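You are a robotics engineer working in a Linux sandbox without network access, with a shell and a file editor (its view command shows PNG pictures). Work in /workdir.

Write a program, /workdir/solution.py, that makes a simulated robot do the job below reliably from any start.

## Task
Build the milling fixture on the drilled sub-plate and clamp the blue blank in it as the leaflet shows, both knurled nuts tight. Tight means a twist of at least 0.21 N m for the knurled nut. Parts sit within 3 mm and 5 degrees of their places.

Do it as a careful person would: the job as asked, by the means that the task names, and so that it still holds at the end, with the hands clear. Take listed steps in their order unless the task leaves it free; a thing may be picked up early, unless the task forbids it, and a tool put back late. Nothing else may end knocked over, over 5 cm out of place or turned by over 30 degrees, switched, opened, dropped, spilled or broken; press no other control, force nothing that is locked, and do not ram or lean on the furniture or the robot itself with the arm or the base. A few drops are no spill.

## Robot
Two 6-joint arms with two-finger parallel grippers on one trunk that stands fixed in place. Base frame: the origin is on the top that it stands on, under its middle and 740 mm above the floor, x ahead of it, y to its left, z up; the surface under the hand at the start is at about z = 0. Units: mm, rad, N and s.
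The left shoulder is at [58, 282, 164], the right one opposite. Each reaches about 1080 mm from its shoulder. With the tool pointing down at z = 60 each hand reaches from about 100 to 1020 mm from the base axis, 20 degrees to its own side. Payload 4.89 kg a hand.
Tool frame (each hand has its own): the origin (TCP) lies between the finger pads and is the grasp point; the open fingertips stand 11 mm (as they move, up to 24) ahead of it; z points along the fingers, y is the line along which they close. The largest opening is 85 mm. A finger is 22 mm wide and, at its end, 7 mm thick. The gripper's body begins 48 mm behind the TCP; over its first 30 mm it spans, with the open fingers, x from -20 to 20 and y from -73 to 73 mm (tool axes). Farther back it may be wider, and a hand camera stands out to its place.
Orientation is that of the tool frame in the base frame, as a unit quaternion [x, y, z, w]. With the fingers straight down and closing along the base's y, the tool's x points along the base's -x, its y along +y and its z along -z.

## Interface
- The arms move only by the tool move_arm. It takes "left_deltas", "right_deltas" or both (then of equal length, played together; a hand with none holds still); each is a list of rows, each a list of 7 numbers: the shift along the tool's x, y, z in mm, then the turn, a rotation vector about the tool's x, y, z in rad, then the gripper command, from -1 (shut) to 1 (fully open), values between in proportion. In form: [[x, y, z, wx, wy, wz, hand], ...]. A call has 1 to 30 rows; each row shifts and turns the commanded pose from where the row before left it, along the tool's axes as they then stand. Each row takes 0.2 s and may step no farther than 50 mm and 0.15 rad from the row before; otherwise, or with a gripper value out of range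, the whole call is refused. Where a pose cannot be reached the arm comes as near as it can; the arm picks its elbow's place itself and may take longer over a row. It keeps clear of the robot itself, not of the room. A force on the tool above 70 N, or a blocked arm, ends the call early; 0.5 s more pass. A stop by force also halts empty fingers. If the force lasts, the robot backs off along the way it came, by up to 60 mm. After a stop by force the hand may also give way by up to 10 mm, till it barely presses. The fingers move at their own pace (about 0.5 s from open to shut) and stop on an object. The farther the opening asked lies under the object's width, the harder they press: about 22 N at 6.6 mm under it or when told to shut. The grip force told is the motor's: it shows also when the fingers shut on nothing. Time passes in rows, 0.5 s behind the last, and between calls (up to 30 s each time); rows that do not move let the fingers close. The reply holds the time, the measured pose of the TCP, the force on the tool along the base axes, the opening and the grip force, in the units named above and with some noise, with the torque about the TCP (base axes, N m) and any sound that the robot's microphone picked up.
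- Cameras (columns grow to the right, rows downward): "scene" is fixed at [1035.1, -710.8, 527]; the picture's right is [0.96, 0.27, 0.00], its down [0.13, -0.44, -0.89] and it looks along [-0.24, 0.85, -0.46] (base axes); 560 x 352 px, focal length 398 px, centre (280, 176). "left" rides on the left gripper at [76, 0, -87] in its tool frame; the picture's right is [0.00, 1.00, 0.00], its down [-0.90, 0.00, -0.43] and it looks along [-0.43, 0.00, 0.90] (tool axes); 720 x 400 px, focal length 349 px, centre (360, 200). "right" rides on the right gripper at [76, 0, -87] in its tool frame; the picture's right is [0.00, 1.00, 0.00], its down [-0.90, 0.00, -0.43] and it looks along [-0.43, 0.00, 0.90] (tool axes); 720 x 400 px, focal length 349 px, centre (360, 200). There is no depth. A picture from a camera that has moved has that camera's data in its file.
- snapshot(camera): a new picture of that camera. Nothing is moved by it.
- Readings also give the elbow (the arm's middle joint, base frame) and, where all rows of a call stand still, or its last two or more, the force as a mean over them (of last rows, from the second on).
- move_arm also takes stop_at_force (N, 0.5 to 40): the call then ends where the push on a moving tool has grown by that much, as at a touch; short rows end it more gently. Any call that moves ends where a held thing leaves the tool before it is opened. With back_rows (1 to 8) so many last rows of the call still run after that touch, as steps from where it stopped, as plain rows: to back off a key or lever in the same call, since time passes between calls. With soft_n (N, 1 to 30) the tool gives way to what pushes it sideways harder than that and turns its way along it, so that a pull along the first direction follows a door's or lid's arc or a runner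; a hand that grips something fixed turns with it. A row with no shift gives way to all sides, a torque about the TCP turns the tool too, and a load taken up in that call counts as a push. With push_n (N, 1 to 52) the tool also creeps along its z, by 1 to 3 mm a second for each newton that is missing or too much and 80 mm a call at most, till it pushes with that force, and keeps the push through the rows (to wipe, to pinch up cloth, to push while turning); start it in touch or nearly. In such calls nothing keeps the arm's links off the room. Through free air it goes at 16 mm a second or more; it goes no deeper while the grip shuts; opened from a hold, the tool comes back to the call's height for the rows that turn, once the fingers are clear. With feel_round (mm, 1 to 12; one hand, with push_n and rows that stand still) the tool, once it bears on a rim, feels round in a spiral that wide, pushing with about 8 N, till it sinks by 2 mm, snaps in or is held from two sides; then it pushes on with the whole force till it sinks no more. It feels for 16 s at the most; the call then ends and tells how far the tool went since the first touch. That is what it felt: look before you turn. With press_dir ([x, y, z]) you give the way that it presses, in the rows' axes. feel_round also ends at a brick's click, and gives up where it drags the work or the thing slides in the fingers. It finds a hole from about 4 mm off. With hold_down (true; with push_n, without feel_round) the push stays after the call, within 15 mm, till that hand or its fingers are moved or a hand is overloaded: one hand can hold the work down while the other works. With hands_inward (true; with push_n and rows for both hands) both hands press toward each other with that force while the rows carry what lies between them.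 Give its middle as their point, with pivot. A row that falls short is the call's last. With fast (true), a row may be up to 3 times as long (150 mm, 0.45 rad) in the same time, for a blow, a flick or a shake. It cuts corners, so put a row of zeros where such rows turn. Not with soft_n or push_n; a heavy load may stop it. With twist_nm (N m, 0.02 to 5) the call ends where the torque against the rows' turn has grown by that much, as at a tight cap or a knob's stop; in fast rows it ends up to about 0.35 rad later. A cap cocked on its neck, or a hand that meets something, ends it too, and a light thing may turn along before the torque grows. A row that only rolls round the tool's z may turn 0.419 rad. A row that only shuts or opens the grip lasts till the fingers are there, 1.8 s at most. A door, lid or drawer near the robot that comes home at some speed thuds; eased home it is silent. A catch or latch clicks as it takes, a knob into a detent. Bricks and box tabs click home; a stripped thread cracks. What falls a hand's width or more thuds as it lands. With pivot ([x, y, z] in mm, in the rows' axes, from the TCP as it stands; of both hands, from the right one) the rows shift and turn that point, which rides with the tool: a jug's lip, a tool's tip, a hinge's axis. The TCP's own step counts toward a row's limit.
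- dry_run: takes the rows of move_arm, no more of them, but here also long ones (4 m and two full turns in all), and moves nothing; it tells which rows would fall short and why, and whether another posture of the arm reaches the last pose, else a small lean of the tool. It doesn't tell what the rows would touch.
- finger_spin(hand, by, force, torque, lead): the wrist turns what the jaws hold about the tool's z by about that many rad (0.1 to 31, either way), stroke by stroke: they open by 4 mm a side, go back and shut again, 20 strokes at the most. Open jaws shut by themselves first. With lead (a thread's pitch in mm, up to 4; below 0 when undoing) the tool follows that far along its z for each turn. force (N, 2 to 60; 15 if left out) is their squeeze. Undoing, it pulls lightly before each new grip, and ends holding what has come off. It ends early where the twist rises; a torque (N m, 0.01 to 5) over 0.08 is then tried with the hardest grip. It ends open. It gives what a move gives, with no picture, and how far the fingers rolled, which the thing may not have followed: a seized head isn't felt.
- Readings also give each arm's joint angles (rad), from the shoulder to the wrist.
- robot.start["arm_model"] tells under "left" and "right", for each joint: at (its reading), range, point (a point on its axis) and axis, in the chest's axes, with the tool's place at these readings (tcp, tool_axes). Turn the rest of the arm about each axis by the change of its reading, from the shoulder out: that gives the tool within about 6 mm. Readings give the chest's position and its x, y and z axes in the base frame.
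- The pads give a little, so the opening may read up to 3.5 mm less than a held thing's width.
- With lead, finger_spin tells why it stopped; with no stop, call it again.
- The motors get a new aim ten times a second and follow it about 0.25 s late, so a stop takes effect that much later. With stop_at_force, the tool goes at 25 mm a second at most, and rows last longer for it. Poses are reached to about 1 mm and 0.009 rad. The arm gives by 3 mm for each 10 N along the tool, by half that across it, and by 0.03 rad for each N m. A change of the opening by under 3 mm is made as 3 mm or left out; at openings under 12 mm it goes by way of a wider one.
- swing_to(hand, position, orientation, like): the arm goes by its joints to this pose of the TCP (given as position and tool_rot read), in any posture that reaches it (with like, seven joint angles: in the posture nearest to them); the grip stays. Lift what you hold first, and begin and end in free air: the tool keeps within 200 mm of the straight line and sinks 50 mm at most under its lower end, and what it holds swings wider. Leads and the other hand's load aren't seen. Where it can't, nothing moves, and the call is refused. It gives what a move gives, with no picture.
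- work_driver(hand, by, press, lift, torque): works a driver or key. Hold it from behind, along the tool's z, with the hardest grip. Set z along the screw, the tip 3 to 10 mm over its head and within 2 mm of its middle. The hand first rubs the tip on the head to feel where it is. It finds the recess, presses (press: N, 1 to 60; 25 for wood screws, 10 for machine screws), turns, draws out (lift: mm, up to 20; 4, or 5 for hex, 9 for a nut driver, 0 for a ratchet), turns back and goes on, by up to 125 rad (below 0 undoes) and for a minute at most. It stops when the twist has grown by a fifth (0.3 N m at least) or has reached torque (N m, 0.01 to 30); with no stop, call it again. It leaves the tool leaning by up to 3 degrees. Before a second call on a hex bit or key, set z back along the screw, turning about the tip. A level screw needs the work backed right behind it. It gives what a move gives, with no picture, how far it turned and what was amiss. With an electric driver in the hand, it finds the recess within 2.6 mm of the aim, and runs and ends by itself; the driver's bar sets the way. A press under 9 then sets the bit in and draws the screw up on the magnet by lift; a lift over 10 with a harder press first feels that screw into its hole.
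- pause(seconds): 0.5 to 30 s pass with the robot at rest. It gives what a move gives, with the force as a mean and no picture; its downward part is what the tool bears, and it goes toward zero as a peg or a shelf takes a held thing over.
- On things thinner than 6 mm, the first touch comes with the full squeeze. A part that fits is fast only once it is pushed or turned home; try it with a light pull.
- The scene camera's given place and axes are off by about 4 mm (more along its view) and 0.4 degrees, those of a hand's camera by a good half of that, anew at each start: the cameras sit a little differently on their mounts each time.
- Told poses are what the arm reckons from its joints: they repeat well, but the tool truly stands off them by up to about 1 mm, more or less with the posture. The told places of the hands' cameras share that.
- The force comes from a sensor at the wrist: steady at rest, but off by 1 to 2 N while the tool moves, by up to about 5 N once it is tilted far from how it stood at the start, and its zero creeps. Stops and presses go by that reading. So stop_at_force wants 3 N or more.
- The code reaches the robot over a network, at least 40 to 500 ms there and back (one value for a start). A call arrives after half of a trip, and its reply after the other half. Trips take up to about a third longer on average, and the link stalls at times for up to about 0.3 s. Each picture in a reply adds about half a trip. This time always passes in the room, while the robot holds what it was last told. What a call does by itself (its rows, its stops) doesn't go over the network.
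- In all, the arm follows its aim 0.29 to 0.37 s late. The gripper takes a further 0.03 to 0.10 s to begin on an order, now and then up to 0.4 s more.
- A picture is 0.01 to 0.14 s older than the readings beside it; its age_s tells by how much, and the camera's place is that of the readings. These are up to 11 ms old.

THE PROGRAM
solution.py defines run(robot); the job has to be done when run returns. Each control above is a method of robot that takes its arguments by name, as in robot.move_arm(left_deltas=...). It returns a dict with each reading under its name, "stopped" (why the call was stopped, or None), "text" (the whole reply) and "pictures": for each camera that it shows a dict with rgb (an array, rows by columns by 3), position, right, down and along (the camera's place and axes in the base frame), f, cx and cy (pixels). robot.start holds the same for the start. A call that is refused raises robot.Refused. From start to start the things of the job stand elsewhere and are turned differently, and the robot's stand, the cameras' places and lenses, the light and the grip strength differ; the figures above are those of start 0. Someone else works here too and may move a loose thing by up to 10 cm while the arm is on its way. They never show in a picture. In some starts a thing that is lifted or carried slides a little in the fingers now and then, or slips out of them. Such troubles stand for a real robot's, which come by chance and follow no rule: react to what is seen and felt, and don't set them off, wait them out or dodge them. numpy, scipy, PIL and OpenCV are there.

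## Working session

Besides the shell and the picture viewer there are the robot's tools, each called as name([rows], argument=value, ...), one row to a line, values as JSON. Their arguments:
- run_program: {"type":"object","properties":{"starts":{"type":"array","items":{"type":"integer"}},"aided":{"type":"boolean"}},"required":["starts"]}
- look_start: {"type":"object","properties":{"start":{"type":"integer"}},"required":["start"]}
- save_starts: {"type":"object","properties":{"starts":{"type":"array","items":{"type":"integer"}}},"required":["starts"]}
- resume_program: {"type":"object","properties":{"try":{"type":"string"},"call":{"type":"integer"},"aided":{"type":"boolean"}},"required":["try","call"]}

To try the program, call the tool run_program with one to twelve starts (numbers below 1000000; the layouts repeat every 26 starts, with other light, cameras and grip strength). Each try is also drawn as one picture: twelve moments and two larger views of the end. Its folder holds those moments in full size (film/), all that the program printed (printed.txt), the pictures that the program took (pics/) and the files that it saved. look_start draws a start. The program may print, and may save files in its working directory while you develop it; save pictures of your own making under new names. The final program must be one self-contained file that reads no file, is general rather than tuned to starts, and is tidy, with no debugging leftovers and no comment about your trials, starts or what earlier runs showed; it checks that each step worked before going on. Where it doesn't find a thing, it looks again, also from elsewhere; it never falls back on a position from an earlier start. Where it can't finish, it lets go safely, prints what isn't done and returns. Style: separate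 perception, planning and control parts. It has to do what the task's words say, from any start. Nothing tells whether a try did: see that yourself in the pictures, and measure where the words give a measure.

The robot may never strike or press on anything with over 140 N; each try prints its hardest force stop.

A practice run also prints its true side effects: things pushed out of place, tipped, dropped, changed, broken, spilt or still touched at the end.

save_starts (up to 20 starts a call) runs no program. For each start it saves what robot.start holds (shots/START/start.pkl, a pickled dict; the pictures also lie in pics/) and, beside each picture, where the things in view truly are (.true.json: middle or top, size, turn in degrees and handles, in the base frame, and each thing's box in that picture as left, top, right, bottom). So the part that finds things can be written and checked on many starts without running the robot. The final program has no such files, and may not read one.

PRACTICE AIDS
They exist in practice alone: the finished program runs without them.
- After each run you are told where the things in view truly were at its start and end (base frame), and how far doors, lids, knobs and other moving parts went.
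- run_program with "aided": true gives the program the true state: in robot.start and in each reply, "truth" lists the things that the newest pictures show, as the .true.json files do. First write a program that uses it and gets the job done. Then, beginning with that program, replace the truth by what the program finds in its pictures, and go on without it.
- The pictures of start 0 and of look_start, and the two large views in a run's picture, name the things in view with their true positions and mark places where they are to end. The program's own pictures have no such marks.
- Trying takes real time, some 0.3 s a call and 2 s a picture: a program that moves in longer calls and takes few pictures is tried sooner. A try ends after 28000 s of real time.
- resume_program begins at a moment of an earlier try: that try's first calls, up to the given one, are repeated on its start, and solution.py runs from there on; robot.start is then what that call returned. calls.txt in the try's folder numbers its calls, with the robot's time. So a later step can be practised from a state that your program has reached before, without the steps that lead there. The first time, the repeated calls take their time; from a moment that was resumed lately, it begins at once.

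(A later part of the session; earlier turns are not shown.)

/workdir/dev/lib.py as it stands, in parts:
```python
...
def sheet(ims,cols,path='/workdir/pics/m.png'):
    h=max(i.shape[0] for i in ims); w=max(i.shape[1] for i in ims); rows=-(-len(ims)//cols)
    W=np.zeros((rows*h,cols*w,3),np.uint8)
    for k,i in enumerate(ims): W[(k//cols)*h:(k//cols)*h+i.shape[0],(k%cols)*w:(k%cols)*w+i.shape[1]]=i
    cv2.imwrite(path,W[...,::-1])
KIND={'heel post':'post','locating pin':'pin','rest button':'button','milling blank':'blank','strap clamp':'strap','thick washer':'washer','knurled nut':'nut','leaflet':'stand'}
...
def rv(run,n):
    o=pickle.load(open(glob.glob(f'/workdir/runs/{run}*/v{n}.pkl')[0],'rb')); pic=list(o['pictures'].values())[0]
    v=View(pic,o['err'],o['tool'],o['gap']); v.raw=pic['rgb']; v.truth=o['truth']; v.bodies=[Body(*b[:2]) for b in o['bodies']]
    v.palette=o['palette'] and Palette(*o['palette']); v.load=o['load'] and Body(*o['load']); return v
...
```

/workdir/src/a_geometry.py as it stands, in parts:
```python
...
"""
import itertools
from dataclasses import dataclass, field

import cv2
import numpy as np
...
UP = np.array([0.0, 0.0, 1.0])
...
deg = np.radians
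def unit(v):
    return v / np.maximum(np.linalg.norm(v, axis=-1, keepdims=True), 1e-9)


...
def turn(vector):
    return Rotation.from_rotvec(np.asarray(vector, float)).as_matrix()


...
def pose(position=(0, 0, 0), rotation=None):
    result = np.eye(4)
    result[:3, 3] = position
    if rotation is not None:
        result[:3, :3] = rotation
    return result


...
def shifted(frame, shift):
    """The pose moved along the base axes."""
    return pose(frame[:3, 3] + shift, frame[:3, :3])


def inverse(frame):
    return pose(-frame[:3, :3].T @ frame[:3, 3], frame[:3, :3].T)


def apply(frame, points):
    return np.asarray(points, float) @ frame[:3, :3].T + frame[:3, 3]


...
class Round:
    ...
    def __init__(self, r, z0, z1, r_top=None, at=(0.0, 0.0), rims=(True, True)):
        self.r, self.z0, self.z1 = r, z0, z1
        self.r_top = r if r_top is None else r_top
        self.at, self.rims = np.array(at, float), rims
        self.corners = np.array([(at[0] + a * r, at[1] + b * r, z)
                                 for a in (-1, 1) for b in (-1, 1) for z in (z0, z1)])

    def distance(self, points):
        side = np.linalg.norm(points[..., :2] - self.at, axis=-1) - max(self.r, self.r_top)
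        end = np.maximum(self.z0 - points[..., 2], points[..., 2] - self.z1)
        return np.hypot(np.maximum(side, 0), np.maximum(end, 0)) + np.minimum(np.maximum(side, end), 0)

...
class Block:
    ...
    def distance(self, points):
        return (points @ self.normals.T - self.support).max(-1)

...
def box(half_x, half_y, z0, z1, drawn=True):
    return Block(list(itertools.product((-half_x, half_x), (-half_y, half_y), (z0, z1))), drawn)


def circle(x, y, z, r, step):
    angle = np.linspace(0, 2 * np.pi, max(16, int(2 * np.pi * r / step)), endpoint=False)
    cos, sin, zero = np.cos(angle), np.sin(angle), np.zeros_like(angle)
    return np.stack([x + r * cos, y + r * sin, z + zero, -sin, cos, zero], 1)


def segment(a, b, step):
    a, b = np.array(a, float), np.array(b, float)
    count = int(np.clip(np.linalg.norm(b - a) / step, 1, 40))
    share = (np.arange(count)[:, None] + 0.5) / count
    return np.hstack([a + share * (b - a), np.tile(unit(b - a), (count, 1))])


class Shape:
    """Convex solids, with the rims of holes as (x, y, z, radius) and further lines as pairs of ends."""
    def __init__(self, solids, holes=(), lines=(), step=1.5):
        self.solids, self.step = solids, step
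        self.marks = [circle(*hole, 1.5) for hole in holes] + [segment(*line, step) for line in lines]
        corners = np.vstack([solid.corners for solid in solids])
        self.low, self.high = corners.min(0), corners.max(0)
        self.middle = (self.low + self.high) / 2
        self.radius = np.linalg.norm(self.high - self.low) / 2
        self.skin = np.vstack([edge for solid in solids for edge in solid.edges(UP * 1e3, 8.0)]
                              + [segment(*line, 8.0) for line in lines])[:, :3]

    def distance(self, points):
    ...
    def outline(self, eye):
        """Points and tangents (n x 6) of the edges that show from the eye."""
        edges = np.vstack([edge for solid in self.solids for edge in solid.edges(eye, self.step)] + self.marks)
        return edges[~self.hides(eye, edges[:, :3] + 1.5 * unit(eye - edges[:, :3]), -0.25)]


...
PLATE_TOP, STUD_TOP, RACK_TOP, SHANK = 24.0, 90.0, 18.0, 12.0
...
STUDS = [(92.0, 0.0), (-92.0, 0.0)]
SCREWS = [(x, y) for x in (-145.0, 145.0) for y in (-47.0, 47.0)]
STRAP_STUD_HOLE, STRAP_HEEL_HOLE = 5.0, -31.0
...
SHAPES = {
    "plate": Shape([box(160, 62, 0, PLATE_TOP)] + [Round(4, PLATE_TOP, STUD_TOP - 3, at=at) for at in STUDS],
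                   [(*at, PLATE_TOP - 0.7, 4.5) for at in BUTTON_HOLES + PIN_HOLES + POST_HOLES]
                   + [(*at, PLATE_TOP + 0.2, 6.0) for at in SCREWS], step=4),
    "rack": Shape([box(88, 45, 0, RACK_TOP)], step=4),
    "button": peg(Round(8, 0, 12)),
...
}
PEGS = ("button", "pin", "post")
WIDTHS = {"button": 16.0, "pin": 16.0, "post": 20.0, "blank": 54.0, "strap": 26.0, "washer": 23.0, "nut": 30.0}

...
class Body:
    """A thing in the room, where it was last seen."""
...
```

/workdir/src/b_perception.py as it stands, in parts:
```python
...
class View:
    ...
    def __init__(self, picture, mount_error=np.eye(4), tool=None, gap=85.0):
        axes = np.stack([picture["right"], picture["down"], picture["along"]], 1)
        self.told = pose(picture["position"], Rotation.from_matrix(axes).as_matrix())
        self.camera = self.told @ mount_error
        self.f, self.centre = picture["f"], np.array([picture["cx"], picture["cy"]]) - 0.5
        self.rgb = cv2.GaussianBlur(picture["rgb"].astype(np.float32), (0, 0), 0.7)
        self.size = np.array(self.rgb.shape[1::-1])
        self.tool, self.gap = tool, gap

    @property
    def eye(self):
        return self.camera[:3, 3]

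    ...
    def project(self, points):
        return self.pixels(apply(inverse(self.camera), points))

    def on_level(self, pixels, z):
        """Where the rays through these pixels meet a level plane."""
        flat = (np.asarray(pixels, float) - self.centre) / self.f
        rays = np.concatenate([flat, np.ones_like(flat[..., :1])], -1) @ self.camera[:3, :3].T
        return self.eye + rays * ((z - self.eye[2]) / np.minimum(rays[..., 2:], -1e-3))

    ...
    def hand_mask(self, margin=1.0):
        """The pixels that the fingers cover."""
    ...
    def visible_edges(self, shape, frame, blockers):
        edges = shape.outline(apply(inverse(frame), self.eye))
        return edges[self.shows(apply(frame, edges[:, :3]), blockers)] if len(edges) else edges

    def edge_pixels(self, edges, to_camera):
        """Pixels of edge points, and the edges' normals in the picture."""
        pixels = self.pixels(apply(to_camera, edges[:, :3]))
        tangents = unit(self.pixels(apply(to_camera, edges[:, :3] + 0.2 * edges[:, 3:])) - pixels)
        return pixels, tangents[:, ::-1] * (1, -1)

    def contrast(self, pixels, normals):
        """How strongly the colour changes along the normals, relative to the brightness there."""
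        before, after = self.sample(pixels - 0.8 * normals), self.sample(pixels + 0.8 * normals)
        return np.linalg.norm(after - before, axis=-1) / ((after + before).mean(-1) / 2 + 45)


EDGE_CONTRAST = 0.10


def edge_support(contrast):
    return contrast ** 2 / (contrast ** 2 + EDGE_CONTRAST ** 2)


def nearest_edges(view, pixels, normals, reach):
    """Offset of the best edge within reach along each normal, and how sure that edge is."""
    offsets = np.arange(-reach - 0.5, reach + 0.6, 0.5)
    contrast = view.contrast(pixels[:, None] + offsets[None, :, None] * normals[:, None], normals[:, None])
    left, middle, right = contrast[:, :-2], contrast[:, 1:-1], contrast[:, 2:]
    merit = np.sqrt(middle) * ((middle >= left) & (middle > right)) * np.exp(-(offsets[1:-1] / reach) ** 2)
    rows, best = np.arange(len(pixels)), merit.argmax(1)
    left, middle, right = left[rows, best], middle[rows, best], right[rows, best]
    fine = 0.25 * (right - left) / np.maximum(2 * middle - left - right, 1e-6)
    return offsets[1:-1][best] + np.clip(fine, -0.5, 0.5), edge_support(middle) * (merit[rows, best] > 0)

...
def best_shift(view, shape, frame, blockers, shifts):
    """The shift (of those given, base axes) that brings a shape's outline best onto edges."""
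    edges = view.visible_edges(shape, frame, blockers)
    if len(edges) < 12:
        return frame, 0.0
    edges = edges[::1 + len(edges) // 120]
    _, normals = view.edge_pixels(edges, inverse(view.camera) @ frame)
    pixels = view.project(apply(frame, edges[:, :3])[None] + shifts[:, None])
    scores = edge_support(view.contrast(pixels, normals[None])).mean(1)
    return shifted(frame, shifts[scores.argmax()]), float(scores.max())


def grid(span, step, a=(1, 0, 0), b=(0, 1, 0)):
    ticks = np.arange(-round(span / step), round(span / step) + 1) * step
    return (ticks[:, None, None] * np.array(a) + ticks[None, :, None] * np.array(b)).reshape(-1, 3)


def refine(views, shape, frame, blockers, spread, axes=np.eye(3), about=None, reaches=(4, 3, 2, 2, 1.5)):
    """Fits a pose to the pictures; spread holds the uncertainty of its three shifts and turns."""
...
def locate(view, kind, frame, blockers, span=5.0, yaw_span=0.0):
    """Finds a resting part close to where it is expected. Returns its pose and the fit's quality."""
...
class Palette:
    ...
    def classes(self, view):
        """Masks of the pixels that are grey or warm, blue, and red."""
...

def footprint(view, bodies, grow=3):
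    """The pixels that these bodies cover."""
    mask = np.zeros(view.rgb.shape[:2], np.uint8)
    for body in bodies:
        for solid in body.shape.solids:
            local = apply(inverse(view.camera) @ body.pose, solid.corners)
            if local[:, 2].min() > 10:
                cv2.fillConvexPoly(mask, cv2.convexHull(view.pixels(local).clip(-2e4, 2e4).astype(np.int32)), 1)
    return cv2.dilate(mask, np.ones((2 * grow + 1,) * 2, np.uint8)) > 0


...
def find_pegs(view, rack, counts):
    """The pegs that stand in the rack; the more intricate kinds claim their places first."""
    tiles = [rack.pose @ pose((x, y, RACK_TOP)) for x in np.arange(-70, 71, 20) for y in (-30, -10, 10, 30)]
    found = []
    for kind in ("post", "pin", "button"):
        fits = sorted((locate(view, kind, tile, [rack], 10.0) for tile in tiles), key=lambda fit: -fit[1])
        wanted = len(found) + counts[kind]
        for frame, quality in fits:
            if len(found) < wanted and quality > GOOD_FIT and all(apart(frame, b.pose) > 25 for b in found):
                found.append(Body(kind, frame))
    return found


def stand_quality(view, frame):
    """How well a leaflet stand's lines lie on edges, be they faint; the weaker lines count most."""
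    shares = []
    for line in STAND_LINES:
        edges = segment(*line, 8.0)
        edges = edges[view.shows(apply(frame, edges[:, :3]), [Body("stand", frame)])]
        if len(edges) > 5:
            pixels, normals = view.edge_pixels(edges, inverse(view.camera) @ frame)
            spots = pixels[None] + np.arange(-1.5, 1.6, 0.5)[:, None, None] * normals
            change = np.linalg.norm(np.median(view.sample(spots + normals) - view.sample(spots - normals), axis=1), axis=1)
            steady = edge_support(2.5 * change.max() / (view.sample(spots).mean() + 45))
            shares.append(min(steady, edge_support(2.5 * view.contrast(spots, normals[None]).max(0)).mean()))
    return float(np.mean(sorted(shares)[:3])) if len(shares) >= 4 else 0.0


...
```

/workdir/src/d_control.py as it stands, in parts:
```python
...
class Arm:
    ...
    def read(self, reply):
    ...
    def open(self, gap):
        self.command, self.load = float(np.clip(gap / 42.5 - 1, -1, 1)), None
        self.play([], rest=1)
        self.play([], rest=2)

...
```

run_program(starts=[53,54,57,58], aided=true)

```text
start 53: the program ran to its end; ended at 937 s after 490 calls; force stops 0; side effects: sample leaflet was pushed out of place; picture: runs/021_start53/film.png
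truly, at the start (base frame, mm): heel post middle [815.0, -256.0, 34.0], turned -180.0 degrees; heel post middle [815.0, -212.0, 34.0], turned -180.0 degrees; locating pin middle [815.0, -168.0, 26.0], turned -180.0 degrees; locating pin middle [815.0, -124.0, 26.0], turned -180.0 degrees; rest button middle [865.0, -256.0, 18.0], turned -180.0 degrees; rest button middle [865.0, -212.0, 18.0], turned -180.0 degrees; rest button middle [865.0, -168.0, 18.0], turned -180.0 degrees; milling blank middle [973.0, 156.0, 12.0], turned 102.0 degrees; strap clamp middle [706.0, 395.0, 6.0], turned 58.0 degrees; thick washer middle [934.0, 335.0, 4.0], turned 163.0 degrees; strap clamp middle [723.0, 273.0, 6.0], turned 85.0 degrees; thick washer middle [981.0, 397.0, 4.0], turned 173.0 degrees; knurled nut middle [825.0, 389.0, 9.0], turned 167.0 degrees; knurled nut middle [829.0, 442.0, 9.0], turned -173.0 degrees; leaflet middle [565.0, 113.0, 133.0], turned 91.0 degrees; leaflet middle [214.0, 110.0, 133.0], turned -90.0 degrees
truly, at the end (base frame, mm): heel post middle [835.0, -18.0, 40.0], turned -120.0 degrees; heel post middle [835.0, 238.0, 40.0], turned 166.0 degrees; locating pin middle [834.0, 86.0, 32.0], turned -17.0 degrees; locating pin middle [836.0, 134.0, 32.0], turned 122.0 degrees; milling blank middle [835.0, 110.0, 48.0], turned 87.0 degrees; strap clamp middle [754.0, 192.0, 22.0], turned -25.0 degrees; thick washer middle [853.0, 171.0, 64.0], turned -124.0 degrees; strap clamp middle [680.0, 195.0, 6.0], turned 131.0 degrees; thick washer middle [858.0, 80.0, 64.0], turned 153.0 degrees; knurled nut middle [756.0, -100.0, 9.0], turned 80.0 degrees; knurled nut middle [832.0, 291.0, 9.0], turned 177.0 degrees; leaflet middle [562.0, -97.0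, 133.0], turned 91.0 degrees

start 54: the program ran to its end; ended at 646 s after 334 calls; force stops 0; side effects: sample leaflet was pushed out of place; picture: runs/021_start54/film.png
truly, at the start (base frame, mm): heel post middle [815.0, -256.0, 34.0], turned -180.0 degrees; heel post middle [815.0, -212.0, 34.0], turned -180.0 degrees; locating pin middle [815.0, -168.0, 26.0], turned -180.0 degrees; locating pin middle [815.0, -124.0, 26.0], turned -180.0 degrees; rest button middle [865.0, -256.0, 18.0], turned -180.0 degrees; rest button middle [865.0, -212.0, 18.0], turned -180.0 degrees; rest button middle [865.0, -168.0, 18.0], turned -180.0 degrees; milling blank middle [1019.0, 117.0, 12.0], turned 89.0 degrees; strap clamp middle [611.0, 284.0, 6.0], turned 53.0 degrees; thick washer middle [981.0, 224.0, 4.0], turned 170.0 degrees; strap clamp middle [816.0, 387.0, 6.0], turned 95.0 degrees; thick washer middle [964.0, 386.0, 4.0], turned 155.0 degrees; knurled nut middle [942.0, 329.0, 9.0], turned -172.0 degrees; knurled nut middle [983.0, 442.0, 9.0], turned -144.0 degrees; leaflet middle [550.0, -20.0, 133.0], turned 78.0 degrees; leaflet middle [214.0, 110.0, 133.0], turned -90.0 degrees
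truly, at the end (base frame, mm): heel post middle [835.0, -18.0, 40.0], turned -119.0 degrees; heel post middle [835.0, 238.0, 40.0], turned 165.0 degrees; locating pin middle [835.0, 86.0, 32.0], turned -16.0 degrees; locating pin middle [835.0, 134.0, 32.0], turned 136.0 degrees; rest button middle [819.0, 52.0, 24.0], turned 45.0 degrees; rest button middle [851.0, 52.0, 24.0], turned 120.0 degrees; rest button middle [835.0, 168.0, 24.0], turned -134.0 degrees; milling blank middle [982.0, 101.0, 12.0], turned 98.0 degrees; strap clamp middle [611.0, 284.0, 6.0], turned 53.0 degrees; thick washer middle [981.0, 224.0, 4.0], turned 170.0 degrees; strap clamp middle [816.0, 387.0, 6.0], turned 95.0 degrees; thick washer middle [964.0, 386.0, 4.0], turned 155.0 degrees; knurled nut middle [942.0, 329.0, 9.0], turned -172.0 degrees; knurled nut middle [983.0, 442.0, 9.0], turned -144.0 degrees; leaflet middle [550.0, -20.0, 133.0], turned 78.0 degrees
ile "solution.py", line 1377, in build
    part = advance(kind, self.plate.pose @ place)
  File "solution.py", line 1367, in advance_loose
    self.drag(arm, part, plan)
    ~~~~~~~~~^^^^^^^^^^^^^^^^^
  File "solution.py", line 1444, in g
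    try: r = f(*a, **k)
             ~^^^^^^^^^
  File "solution.py", line 1317, in drag
    part.pose = self.sight(arm, part, plan.goal, 14.0)
                ~~~~~~~~~~^^^^^^^^^^^^^^^^^^^^^^^^^^^^
  File "solution.py", line 1189, in sight
    raise Setback(f"the {part.kind} is not where it should be")
<run_path>.Setback: the blank is not where it should be

start 57: the program ran to its end; ended at 369 s after 213 calls; force stops 0; side effects: none; picture: runs/021_start57/film.png
truly, at the start (base frame, mm): heel post middle [815.0, -256.0, 34.0], turned -180.0 degrees; heel post middle [815.0, -212.0, 34.0], turned -180.0 degrees; locating pin middle [815.0, -168.0, 26.0], turned -180.0 degrees; locating pin middle [815.0, -124.0, 26.0], turned -180.0 degrees; rest button middle [865.0, -256.0, 18.0], turned -180.0 degrees; rest button middle [865.0, -212.0, 18.0], turned -180.0 degrees; rest button middle [865.0, -168.0, 18.0], turned -180.0 degrees; milling blank middle [963.0, 129.0, 12.0], turned 106.0 degrees; strap clamp middle [758.0, 391.0, 6.0], turned 104.0 degrees; thick washer middle [952.0, 254.0, 4.0], turned -175.0 degrees; strap clamp middle [829.0, 362.0, 6.0], turned 90.0 degrees; thick washer middle [876.0, 332.0, 4.0], turned 144.0 degrees; knurled nut middle [948.0, 334.0, 9.0], turned 145.0 degrees; knurled nut middle [1035.0, 398.0, 9.0], turned 178.0 degrees; leaflet middle [576.0, 22.0, 133.0], turned 77.0 degrees
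truly, at the end (base frame, mm): heel post middle [827.0, -143.0, 28.0], turned -178.0 degrees; heel post middle [793.0, -69.0, 10.0], turned -58.0 degrees; locating pin middle [800.0, 61.0, 32.0], turned -5.0 degrees; locating pin middle [795.0, 11.0, 32.0], turned -180.0 degrees; rest button middle [866.0, -227.0, 26.0], turned 3.0 degrees; rest button middle [912.0, -206.0, 12.0], turned -136.0 degrees; rest button middle [641.0, -172.0, 8.0], turned 37.0 degrees; milling blank middle [963.0, 129.0, 12.0], turned 106.0 degrees; strap clamp middle [758.0, 391.0, 6.0], turned 104.0 degrees; thick washer middle [952.0, 254.0, 4.0], turned -175.0 degrees; strap clamp middle [829.0, 362.0, 6.0], turned 90.0 degrees; thick washer middle [876.0, 332.0, 4.0], turned 144.0 degrees; knurled nut middle [948.0, 334.0, 9.0], turned 145.0 degrees; knurled nut middle [1035.0, 398.0, 9.0], turned 178.0 degrees; leaflet middle [576.0, 22.0, 133.0], turned 77.0 degrees

start 58: the program ran to its end; ended at 364 s after 215 calls; force stops 0; side effects: none; picture: runs/021_start58/film.png
truly, at the start (base frame, mm): heel post middle [815.0, -256.0, 34.0], turned -180.0 degrees; heel post middle [815.0, -212.0, 34.0], turned -180.0 degrees; locating pin middle [815.0, -168.0, 26.0], turned -180.0 degrees; locating pin middle [815.0, -124.0, 26.0], turned -180.0 degrees; rest button middle [865.0, -256.0, 18.0], turned -180.0 degrees; rest button middle [865.0, -212.0, 18.0], turned -180.0 degrees; rest button middle [865.0, -168.0, 18.0], turned -180.0 degrees; milling blank middle [985.0, 13.0, 12.0], turned 128.0 degrees; strap clamp middle [744.0, 370.0, 6.0], turned 98.0 degrees; thick washer middle [800.0, 318.0, 4.0], turned 161.0 degrees; strap clamp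 middle [801.0, 395.0, 6.0], turned 100.0 degrees; thick washer middle [893.0, 402.0, 4.0], turned -142.0 degrees; knurled nut middle [939.0, 331.0, 9.0], turned 166.0 degrees; knurled nut middle [957.0, 438.0, 9.0], turned -175.0 degrees; leaflet middle [515.0, 18.0, 133.0], turned 82.0 degrees; leaflet middle [214.0, 110.0, 133.0], turned -90.0 degrees
truly, at the end (base frame, mm): heel post middle [830.0, -85.0, 19.0], turned -167.0 degrees; heel post middle [602.0, -130.0, 10.0], turned -3.0 degrees; locating pin middle [796.0, 62.0, 44.0], turned -25.0 degrees; locating pin middle [810.0, -64.0, 17.0], turned 159.0 degrees; rest button middle [860.0, -163.0, 30.0], turned 132.0 degrees; rest button middle [860.0, 129.0, 36.0], turned -63.0 degrees; rest button middle [871.0, -83.0, 8.0], turned -39.0 degrees; milling blank middle [985.0, 13.0, 12.0], turned 128.0 degrees; strap clamp middle [744.0, 370.0, 6.0], turned 98.0 degrees; thick washer middle [800.0, 318.0, 4.0], turned 161.0 degrees; strap clamp middle [801.0, 395.0, 6.0], turned 100.0 degrees; thick washer middle [893.0, 402.0, 4.0], turned -142.0 degrees; knurled nut middle [939.0, 331.0, 9.0], turned 166.0 degrees; knurled nut middle [957.0, 438.0, 9.0], turned -175.0 degrees; leaflet middle [515.0, 18.0, 133.0], turned 82.0 degrees
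```

```bash
cd /workdir && for r in 53 57 58; do echo == $r; grep -h "DROP\|SHOT" runs/021_start$r/log.txt | awk '/DROP/{print; f=1; next} f{print; f=0}' | sed 's/\.0//g' | cut -c1-220; done; dev/lg 021_start54 | grep -A4 "> drag"; python3 - <<'E'
exec(open('/workdir/dev/lib.py').read())
import re
def shots(r): return [int(l.split()[4]) for l in open(f'/workdir/runs/021_start{r}/log.txt') if 'SHOT' in l]
ims=[rv('021_start57',shots(57)[-2]).raw,rv('021_start57',shots(57)[-1]).raw,rv('021_start58',shots(58)[-4]).raw,rv('021_start58',shots(58)[-3]).raw,rv('021_start53',shots(53)[-2]).raw,rv('021_start53',shots(53)[-1]).raw]
sheet(ims,2)
E
```

```text
== 53
[366 727] DROP nut [832.2 288.1 101.9]
[371 732] SHOT nut 54 [832. 288.   0.] [([825, 389, 9], 167, 0, [0, 18]), ([832, 291, 9], 177, 0, [0, 18])]
[388 764] DROP nut [799.2 126.4 140.5]
[393 770] SHOT nut 57 [799. 126.   0.] [([756, -100, 9], 80, 180, [0, 18]), ([832, 291, 9], 177, 0, [0, 18])]
[412 803] DROP washer [834.  200.7 139.7]
[417 809] SHOT washer 60 [834. 201.   0.] [([853, 171, 64], -122, 180, [60, 68]), ([981, 397, 4], 173, 0, [0, 8])]
[436 842] DROP washer [856.7  80.6 113.5]
[441 848] SHOT washer 63 [857.  81.   0.] [([853, 171, 64], -122, 180, [60, 68]), ([861, 80, 64], 155, 0, [60, 68])]
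[460 884] DROP strap [818.8 221.4 114.6]
[465 892] SHOT strap 66 [819. 221.   0.] [([706, 395, 6], 58, 0, [0, 12]), ([680, 195, 6], 131, 180, [0, 12])]
[482 926] DROP strap [777.6 182.8  93.9]
[487 932] SHOT strap 69 [778. 183.   0.] [([754, 192, 22], -25, 23, [-1, 45]), ([680, 195, 6], 131, 180, [0, 12])]
== 57
[65 117] DROP button [ 842.1 -119.2   86.6]
[70 123] SHOT button 17 [ 842. -119.    0.] [([865, -256, 18], -180, 0, [6, 30]), ([865, -212, 18], -180, 0, [6, 30]), ([641, -172, 8], 37, 90, [-1, 17])]
[90 159] DROP button [ 837.1 -118.6   82.5]
[95 164] SHOT button 20 [ 837. -119.    0.] [([865, -256, 18], -180, 0, [6, 30]), ([848, -131, 26], 128, 90, [15, 37]), ([641, -172, 8], 37, 90, [-1, 17])]
[114 201] DROP button [ 829.9 -117.5   84.7]
[119 207] SHOT button 23 [ 830. -117.    0.] [([864, -136, 26], -9, 90, [16, 36]), ([912, -206, 12], -136, 180, [0, 24]), ([641, -172, 8], 37, 90, [-1, 17])]
[137 240] DROP pin [793.2  43.5 113.8]
[142 248] SHOT pin 26 [793.  43.   0.] [([815, -168, 26], -180, 0, [6, 46]), ([796, 45, 44], 111, 0, [24, 64])]
[161 288] DROP pin [792.   49.1 115.1]
[166 296] SHOT pin 29 [792.  49.   0.] [([800, 61, 32], -5, 90, [21, 43]), ([795, 11, 32], -180, 90, [21, 43])]
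[183 324] DROP post [ 823.1 -130.4   80.7]
[188 330] SHOT post 32 [ 823. -130.    0.] [([815, -256, 34], -180, 0, [6, 61]), ([793, -69, 10], -58, 90, [-4, 24])]
[205 359] DROP post [ 823.4 -157.    80.8]
[210 365] SHOT post 35 [ 823. -157.    0.] [([827, -143, 28], -178, 90, [14, 42]), ([793, -69, 10], -58, 90, [-4, 24])]
== 58
[63 112] DROP button [834.5 -92.7  89.7]
[68 118] SHOT button 17 [834. -93.   0.] [([865, -256, 18], -180, 0, [6, 30]), ([865, -212, 18], -180, 0, [6, 30]), ([869, -82, 8], -47, 90, [0, 16])]
[88 157] DROP button [802.8  -6.   95.9]
[93 165] SHOT button 20 [803.  -6.   0.] [([865, -256, 18], -180, 0, [6, 30]), ([817, 46, 36], -53, 180, [24, 48]), ([869, -82, 8], -47, 90, [0, 16])]
[112 198] DROP button [ 856.8 -211.3   74.7]
[117 203] SHOT button 23 [ 857. -211.    0.] [([860, -163, 30], 132, 180, [18, 42]), ([817, 46, 36], -53, 180, [24, 48]), ([869, -82, 8], -47, 90, [0, 16])]
[136 235] DROP pin [812.  -70.5  84.8]
[141 241] SHOT pin 26 [812. -71.   0.] [([815, -168, 26], -180, 0, [6, 46]), ([810, -64, 17], 159, 44, [-5, 38])]
[160 280] DROP pin [791.9  55.3 116.8]
[165 288] SHOT pin 29 [792.  55.   0.] [([796, 62, 44], -25, 0, [24, 64]), ([810, -64, 17], 159, 44, [-5, 38])]
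[185 320] DROP post [ 819.  -179.    79.2]
[190 325] SHOT post 32 [ 819. -179.    0.] [([815, -256, 34], -180, 0, [6, 61]), ([819, -150, 28], 160, 90, [16, 40])]
[207 354] DROP post [ 827.  -116.5   81.9]
[212 360] SHOT post 35 [ 827. -117.    0.] [([830, -85, 19], -167, 121, [-7, 45]), ([602, -130, 10], -3, 90, [-4, 24])]
[308 597] > drag left blank[1020.6 117. -0. ]y89.4 T(m3.5 grip[-0. 0.8 43.8]y90.0t36.0 goal[972.6 101. -0. ]y104.4)
[312 608] locate v44 blank [1020.6 117. -0. ]y89.4 => ([1021.4 118.3 -0. ]y89.6 0.75) TRUTH [1019.0, 117.0, 12.0] y89.0 t0 z[0.0, 24.0] 
[316 615] {'saf': 4.0} [1020.8, 117.9, 44.2] f [0.6, -0.3, 0.4] tq [-0.03, -0.02, 0.09] gap 70.3 STOP 5 
[321 624] locate v45 blank [972.6 101. -0. ]y104.4 => ([980. 102.5 -0.1]y95.6 0.67) TRUTH [978.0, 101.0, 12.0] y95.0 t0 z[0.0, 24.0] 
[321 624] plan_staging => T(m3.8 grip[-0.3 -1.3 43.8]y78.0t30.0 goal[980. 102.5 -0.1]y110.6) 1.8s
[321 624] > drag left blank[980. 102.5 -0.1]y95.6 T(m3.8 grip[-0.3 -1.3 43.8]y78.0t30.0 goal[980. 102.5 -0.1]y110.6)
[325 630] locate v46 blank [980. 102.5 -0.1]y95.6 => ([980.1 102.3 -0.1]y95.4 0.76) TRUTH [978.0, 101.0, 12.0] y95.0 t0 z[0.0, 24.0] 
[329 637] {'saf': 4.0} [981.8, 101.9, 44.2] f [-0.1, -1.1, 1.1] tq [0.04, -0.01, 0.11] gap 70.3 STOP 5 
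[334 646] locate v47 blank [980. 102.5 -0.1]y110.6 => ([979. 101.3 -0.1]y106.6 0.17) TRUTH [982.0, 101.0, 12.0] y98.0 t0 z[0.0, 24.0] 
[334 646] !! drag the blank is not where it should be
```

View /workdir/pics/m.png

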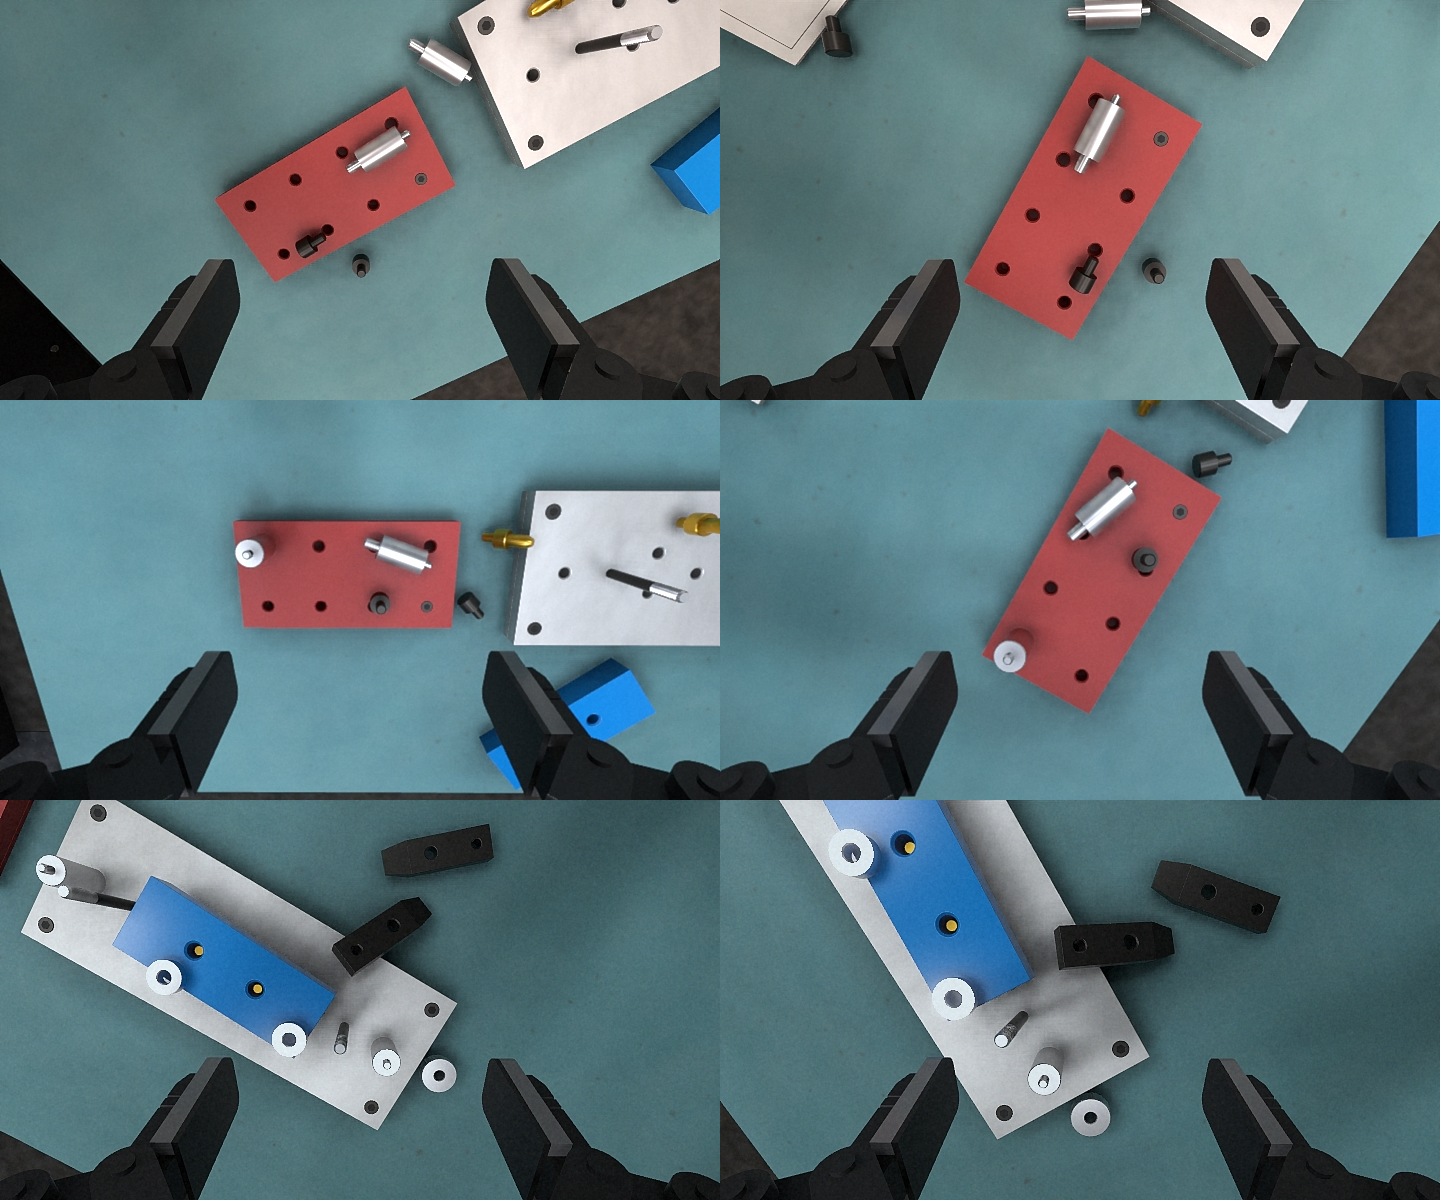

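```bash
cd /workdir && cp -r src src_v1
python3 - <<'E'
p='src/a_geometry.py'; s=open(p).read()
s=s.replace('''from dataclasses import dataclass, field
''','''from dataclasses import dataclass, field
from functools import cache, cached_property
''')
s=s.replace('''        self.corners = np.array([(at[0] + a * r, at[1] + b * r, z)
                                 for a in (-1, 1) for b in (-1, 1) for z in (z0, z1)])
''','''        self.corners = np.vstack([circle(*at, z0, r, 8.0), circle(*at, z1, self.r_top, 8.0)])[:, :3]
''')
s=s.replace('''def circle(x, y, z, r, step):
    angle = np.linspace(0, 2 * np.pi, max(16, int(2 * np.pi * r / step)), endpoint=False)
    cos, sin, zero = np.cos(angle), np.sin(angle), np.zeros_like(angle)
    return np.stack([x + r * cos, y + r * sin, z + zero, -sin, cos, zero], 1)
''','''def circle(x, y, z, r, step):
    """A level circle in short pieces, each a row of its middle and its span."""
    angle = np.linspace(0, 2 * np.pi, max(16, int(2 * np.pi * r / step)), endpoint=False)
    cos, sin, zero = r * np.cos(angle), r * np.sin(angle), np.zeros_like(angle)
    return np.stack([x + cos, y + sin, z + zero, -sin * angle[1], cos * angle[1], zero], 1)
''')
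s=s.replace('''def segment(a, b, step):
''','''def segment(a, b, step):
    """A straight line in short pieces, each a row of its middle and its span."""
''').replace("np.tile(unit(b - a), (count, 1))","np.tile((b - a) / count, (count, 1))")
s=s.replace('''        self.skin = np.vstack([edge for solid in solids for edge in solid.edges(UP * 1e3, 8.0)]
                              + [segment(*line, 8.0) for line in lines])[:, :3]
''','''        self.skin = np.vstack([edge[:, :3] for solid in solids for edge in solid.edges(UP * 1e3, 8.0)]
                              + [segment(*line, 8.0)[:, :3] for line in lines]
                              + [corners] + [(x, y, self.low[2]) for x, y, _, _ in holes])
''')
s=s.replace('''        """Points and tangents (n x 6) of the edges that show from the eye."""''','''        """The pieces (n x 6) of the edges that show from the eye."""''')
s=s.replace('''SCREWS = [''','''RACK_HOLES = [(x, y) for x in (-66.0, -22.0, 22.0, 66.0) for y in (-25.0, 25.0)]
SCREWS = [''')
s=s.replace('''Shape([box(88, 45, 0, RACK_TOP)], step=4)''','''Shape([box(88, 45, 0, RACK_TOP)], [(*at, RACK_TOP - 0.5, 4.5) for at in RACK_HOLES], step=4)''')
s=s.replace('''PEGS = ("button", "pin", "post")
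''','''PEGS, BLOCKS = ("button", "pin", "post"), ("blank", "strap")
''')
open(p,'w').write(s)

p='src/b_perception.py'; s=open(p).read()
s=s.replace('''        self.tool, self.gap = tool, gap

''','''        self.tool, self.gap = tool, gap

''')
s=s.replace('''        return np.linalg.norm(after - before, axis=-1) / ((after + before).mean(-1) / 2 + 45)

''','''        return np.linalg.norm(after - before, axis=-1) / ((after + before).mean(-1) / 2 + 45)

    @cached_property
    def edge_maps(self):
        """For each of some directions, how surely each pixel lies on an edge with that normal."""
        right, down = (cv2.Sobel(self.rgb, -1, *order, scale=0.2) for order in ((1, 0), (0, 1)))
        brightness = self.rgb.mean(2) + 45
        return np.array([edge_support(np.linalg.norm(right * np.cos(a) + down * np.sin(a), axis=2) / brightness)
                         for a in np.arange(12) * np.pi / 12], np.float32)

    def agreement(self, edges, frame, shifts):
        """For each shift (base axes), the share of the pieces of an outline that lie on edges."""
        edges = edges[::1 + len(edges) // 120]
        _, normals = self.edge_pixels(edges, inverse(self.camera) @ frame)
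        ways = np.round(np.arctan2(normals[:, 1], normals[:, 0]) * 12 / np.pi).astype(int) % 12
        local = apply(inverse(self.camera) @ frame, edges[:, :3])[None] + (shifts @ self.camera[:3, :3])[:, None]
        pixels = np.clip(np.round(self.pixels(local)), 0, self.size - 1).astype(int)
        return self.edge_maps[ways, pixels[..., 1], pixels[..., 0]].mean(1)

''')
s=s.replace('''    edges = edges[::1 + len(edges) // 120]
    _, normals = view.edge_pixels(edges, inverse(view.camera) @ frame)
    pixels = view.project(apply(frame, edges[:, :3])[None] + shifts[:, None])
    scores = edge_support(view.contrast(pixels, normals[None])).mean(1)
''','''    scores = view.agreement(edges, frame, shifts)
''')
s=s.replace('''def footprint(view, bodies, grow=3):
    """The pixels that these bodies cover."""
    mask = np.zeros(view.rgb.shape[:2], np.uint8)
    for body in bodies:
        for solid in body.shape.solids:
''','''def footprint(view, bodies, grow=3, solids=slice(None)):
    """The pixels that these bodies cover."""
    mask = np.zeros(view.rgb.shape[:2], np.uint8)
    for body in bodies:
        for solid in body.shape.solids[solids]:
''')
s=s.replace('''    tiles = [rack.pose @ pose((x, y, RACK_TOP)) for x in np.arange(-70, 71, 20) for y in (-30, -10, 10, 30)]
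''','''    holes = [rack.pose @ pose((*at, RACK_TOP)) for at in RACK_HOLES]
''').replace("(locate(view, kind, tile, [rack], 10.0) for tile in tiles)","(locate(view, kind, hole, [rack], 4.0) for hole in holes)")
a=s.index('def stand_quality(')
s=s[:a]+'''def accounted_for(view, bodies):
    """The pixels in which the fingers and the known bodies explain any edge."""
    flat = [body for body in bodies if body.kind in ("plate", "rack", "blank")]
    mask = footprint(view, [body for body in bodies if body not in flat], 2)
    mask = (mask | footprint(view, flat, 2, slice(1, None)) | view.hand_mask(2.5)).astype(np.uint8)
    for body in flat:
        edges = view.visible_edges(body.shape, body.pose, [other for other in flat if other is not body])
        ends = [view.project(apply(body.pose, edges[:, :3] + half * edges[:, 3:])) for half in (-0.6, 0.6)]
        cv2.polylines(mask, np.round(np.stack(ends, 1)).astype(np.int32), False, 1, 5)
        for rim in body.shape.marks:
            local = apply(inverse(view.camera) @ body.pose, rim[:, :3])
            if local[:, 2].min() > 10:
                cv2.fillConvexPoly(mask, np.round(view.pixels(local)).astype(np.int32), 1)
    return mask > 0


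def find_strays(view, palette, bodies):
    """Points where something small shows that is not a known body, the most distinct first."""
    grey, blue, _ = palette.classes(view)
    known, covered = accounted_for(view, bodies), footprint(view, bodies, 2)
    edges = (view.edge_maps.max(0) > 0.7) & ~known
    mask = cv2.morphologyEx(((edges & covered) | ((grey | blue) & ~covered & ~known)).astype(np.uint8),
                            cv2.MORPH_CLOSE, cv2.getStructuringElement(cv2.MORPH_ELLIPSE, (11, 11)))
    found = []
    for contour in cv2.findContours(mask, cv2.RETR_LIST, cv2.CHAIN_APPROX_SIMPLE)[0]:
        centre, sides, _ = cv2.minAreaRect(contour)
        ray = np.array([view.on_level(centre, z) for z in np.arange(110.0, 7.0, -2.0)])
        landed = np.min([body.distance(ray) for body in bodies], axis=0) < 8
        point = ray[landed.argmax() if landed.any() else -1]
        scale = np.linalg.norm(point - view.eye) / view.f
        if min(sides) * scale > 6 and 11 < max(sides) * scale < 190 and cv2.contourArea(contour, True) < 0:
            patch = cv2.drawContours(np.zeros_like(mask), [contour], 0, 1, -1) > 0
            found.append(((edges & patch).sum() * scale ** 2, point))
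    return [point for weight, point in sorted(found, key=lambda item: -item[0]) if weight > 25]


@cache
def attitudes(kind):
    """Rotations that cover the ways in which a dropped part may come to lie."""
    if kind not in BLOCKS:
        return [turn((0, 0, yaw)) @ turn((0, tilt, 0)) for tilt in deg(np.arange(0, 181, 15))
                for yaw in np.linspace(0, 2 * np.pi, 1 + int(36 * np.sin(tilt)), endpoint=False)]
    rolls, yaws = ((0, 25, -25, 90), np.arange(0, 180, 4)) if kind == "blank" else (
        (0, 25, -25, 90, -90, 155, -155, 180), np.arange(0, 360, 6))
    tilts = list(itertools.product((0, 20, -20, 42, -42), rolls)) + [(-90, 0)]
    return [Rotation.from_euler("ZYX", (yaw, *tilt), degrees=True).as_matrix() for yaw in yaws for tilt in tilts]


def identify(views, kind, point, bodies):
    """Fits a part that lies near a point, in any attitude, to views from several sides.

    Returns its pose and the fit's quality.
    """
    shape, coarse = SHAPES[kind], []
    for view in views:
        coarse.append(copy(view))
        novel = np.where(accounted_for(view, bodies), np.float32(0.2), view.edge_maps)
        coarse[-1].edge_maps = np.array([cv2.GaussianBlur(layer, (0, 0), 1.2) for layer in novel])

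    def outline(view, frame):
        return shape.outline(apply(inverse(frame), view.eye))

    def best_of(shifts, frame, some_views):
        scores = sum(view.agreement(outline(view, frame), frame, shifts) for view in some_views)
        return shifted(frame, shifts[scores.argmax()]), scores.max()

    def best_few(fits, count):
        return [frame for frame, _ in sorted(fits, key=lambda fit: -fit[1])[:count]]

    def toward_eye(frame):
        middle = apply(frame, shape.middle)
        return (np.arange(3.0, 112.0, 1.5) - middle[2])[:, None] * (views[0].eye - middle) / (views[0].eye - middle)[2]

    def polish(frame):
        for reaches in ((5, 4, 3), (3, 2, 2, 1.5)):
            spread = (3, 3, 3, 0.12, 0.12, 0.12 * (kind in BLOCKS))
            frame = refine(views, shape, frame, bodies, spread, frame[:3, :3], apply(frame, shape.middle), reaches)[0]
        return frame, explains(views, Body(kind, frame), bodies)

    aside = grid(9 + 0.3 * shape.radius, 1.6)
    frames = [pose(point - rotation @ shape.middle, rotation) for rotation in attitudes(kind)]
    frames = best_few([best_of(aside, frame, coarse[:1]) for frame in frames], 250)
    frames = best_few([best_of(toward_eye(frame), frame, coarse) for frame in frames], 30)
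    return max(map(polish, frames), key=lambda fit: fit[1])


def explains(views, part, bodies):
    """How well a part's outline lies on edges, and how few unexplained edges it leaves beside it."""
    scores = []
    for view in views:
        outline = part.shape.outline(apply(inverse(part.pose), view.eye))
        edges = view.visible_edges(part.shape, part.pose, bodies)
        if len(edges) < 12:
            scores.append(0.2)
            continue
        pixels, normals = view.edge_pixels(edges, inverse(view.camera) @ part.pose)
        offset, weight = nearest_edges(view, pixels, normals, 1.5)
        matched = (weight * np.exp(-0.5 * (offset / 0.8) ** 2)).sum() + 0.3 * (len(outline) - len(edges))
        novel = (view.edge_maps.max(0) > 0.7) & ~accounted_for(view, bodies)
        covered = (novel & footprint(view, [part], 2)).sum() / (1.0 + (novel & footprint(view, [part], 10)).sum())
        scores.append(matched / len(outline) * covered)
    return float(np.mean(scores))


'''+s[a:]
open(p,'w').write(s)
s=open('src/a_geometry.py').read().replace("import itertools\n","import itertools\nfrom copy import copy\n"); open('src/a_geometry.py','w').write(s)
E
cat > dev/t14.py <<'E'
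exec(open('/workdir/dev/lib.py').read())
ims=[]
NAME={v:k for k,v in KIND.items()}
for r in sys.argv[1:]:
    L=[l.split() for l in open(f'/workdir/runs/021_start{r}/log.txt') if 'SHOT' in l]
    vs=[rv(f'021_start{r}',int(l[4])) for l in L]
    for v in vs[-4:]:
        t=time.time(); pts=find_strays(v,v.palette,v.bodies); 
        im=v.raw.copy(); m=accounted_for(v,v.bodies); im[m]=(im[m]*0.6+(0,0,100)).clip(0,255)
        for k,p in enumerate(pts):
            u=v.project(p); cv2.circle(im,tuple(map(int,u)),4,(255,0,255),-1); cv2.putText(im,str(k),tuple(map(int,u+6)),0,0.5,(255,255,0),1)
        ims.append(im); print(r,round(time.time()-t,2),[p.round().tolist() for p in pts])
sheet(ims[::2]+ims[1::4][:0],2)
E
python3 dev/t14.py 53 57 58
```

```text
53 0.44 [[756.0, -103.0, 8.0], [833.0, 292.0, 8.0], [691.0, 180.0, 8.0], [847.0, 169.0, 66.0], [1085.0, 404.0, 8.0], [1075.0, 197.0, 8.0]]
53 0.41 [[677.0, 196.0, 8.0], [832.0, 294.0, 8.0], [850.0, 168.0, 66.0], [859.0, 87.0, 66.0]]
53 0.45 [[758.0, 194.0, 8.0], [834.0, 294.0, 8.0], [678.0, 196.0, 8.0], [850.0, 69.0, 66.0], [852.0, 166.0, 66.0], [811.0, 166.0, 66.0], [857.0, -95.0, 12.0]]
53 0.44 [[757.0, 191.0, 8.0], [833.0, 295.0, 8.0], [678.0, 196.0, 8.0], [855.0, 85.0, 66.0], [854.0, 164.0, 66.0], [808.0, 161.0, 66.0], [855.0, 60.0, 66.0], [1072.0, 161.0, 8.0]]
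57 0.33 [[794.0, 12.0, 32.0], [793.0, -68.0, 8.0], [865.0, -228.0, 24.0], [913.0, -207.0, 8.0], [1085.0, 51.0, 8.0], [1076.0, -153.0, 8.0]]
57 0.34 [[792.0, -67.0, 8.0], [866.0, -229.0, 24.0], [641.0, -172.0, 8.0], [913.0, -206.0, 8.0], [1076.0, -89.0, 8.0], [615.0, -198.0, 32.0]]
57 0.34 [[824.0, -142.0, 24.0], [792.0, -68.0, 8.0], [865.0, -228.0, 24.0], [799.0, 3.0, 32.0], [1085.0, 24.0, 8.0], [791.0, -484.0, 8.0], [913.0, -206.0, 8.0], [1077.0, -180.0, 8.0]]
57 0.35 [[798.0, -65.0, 8.0], [825.0, -141.0, 24.0], [865.0, -229.0, 24.0], [641.0, -173.0, 8.0], [913.0, -206.0, 8.0], [1076.0, -120.0, 8.0], [612.0, -198.0, 38.0]]
58 0.34 [[796.0, 69.0, 32.0], [820.0, -149.0, 24.0], [811.0, -58.0, 8.0], [908.0, -481.0, 8.0], [870.0, -80.0, 8.0], [859.0, -161.0, 24.0]]
58 0.36 [[820.0, -148.0, 24.0], [973.0, -28.0, 12.0], [978.0, -28.0, 30.0], [870.0, -80.0, 8.0], [860.0, -161.0, 24.0], [813.0, -73.0, 8.0], [1076.0, -133.0, 8.0]]
58 0.34 [[798.0, 75.0, 32.0], [823.0, -71.0, 8.0], [864.0, -159.0, 24.0], [1089.0, -305.0, 8.0], [871.0, -82.0, 8.0]]
58 0.31 [[824.0, -71.0, 8.0], [605.0, -134.0, 8.0], [859.0, -164.0, 24.0], [870.0, -83.0, 8.0], [796.0, 55.0, 32.0]]
```

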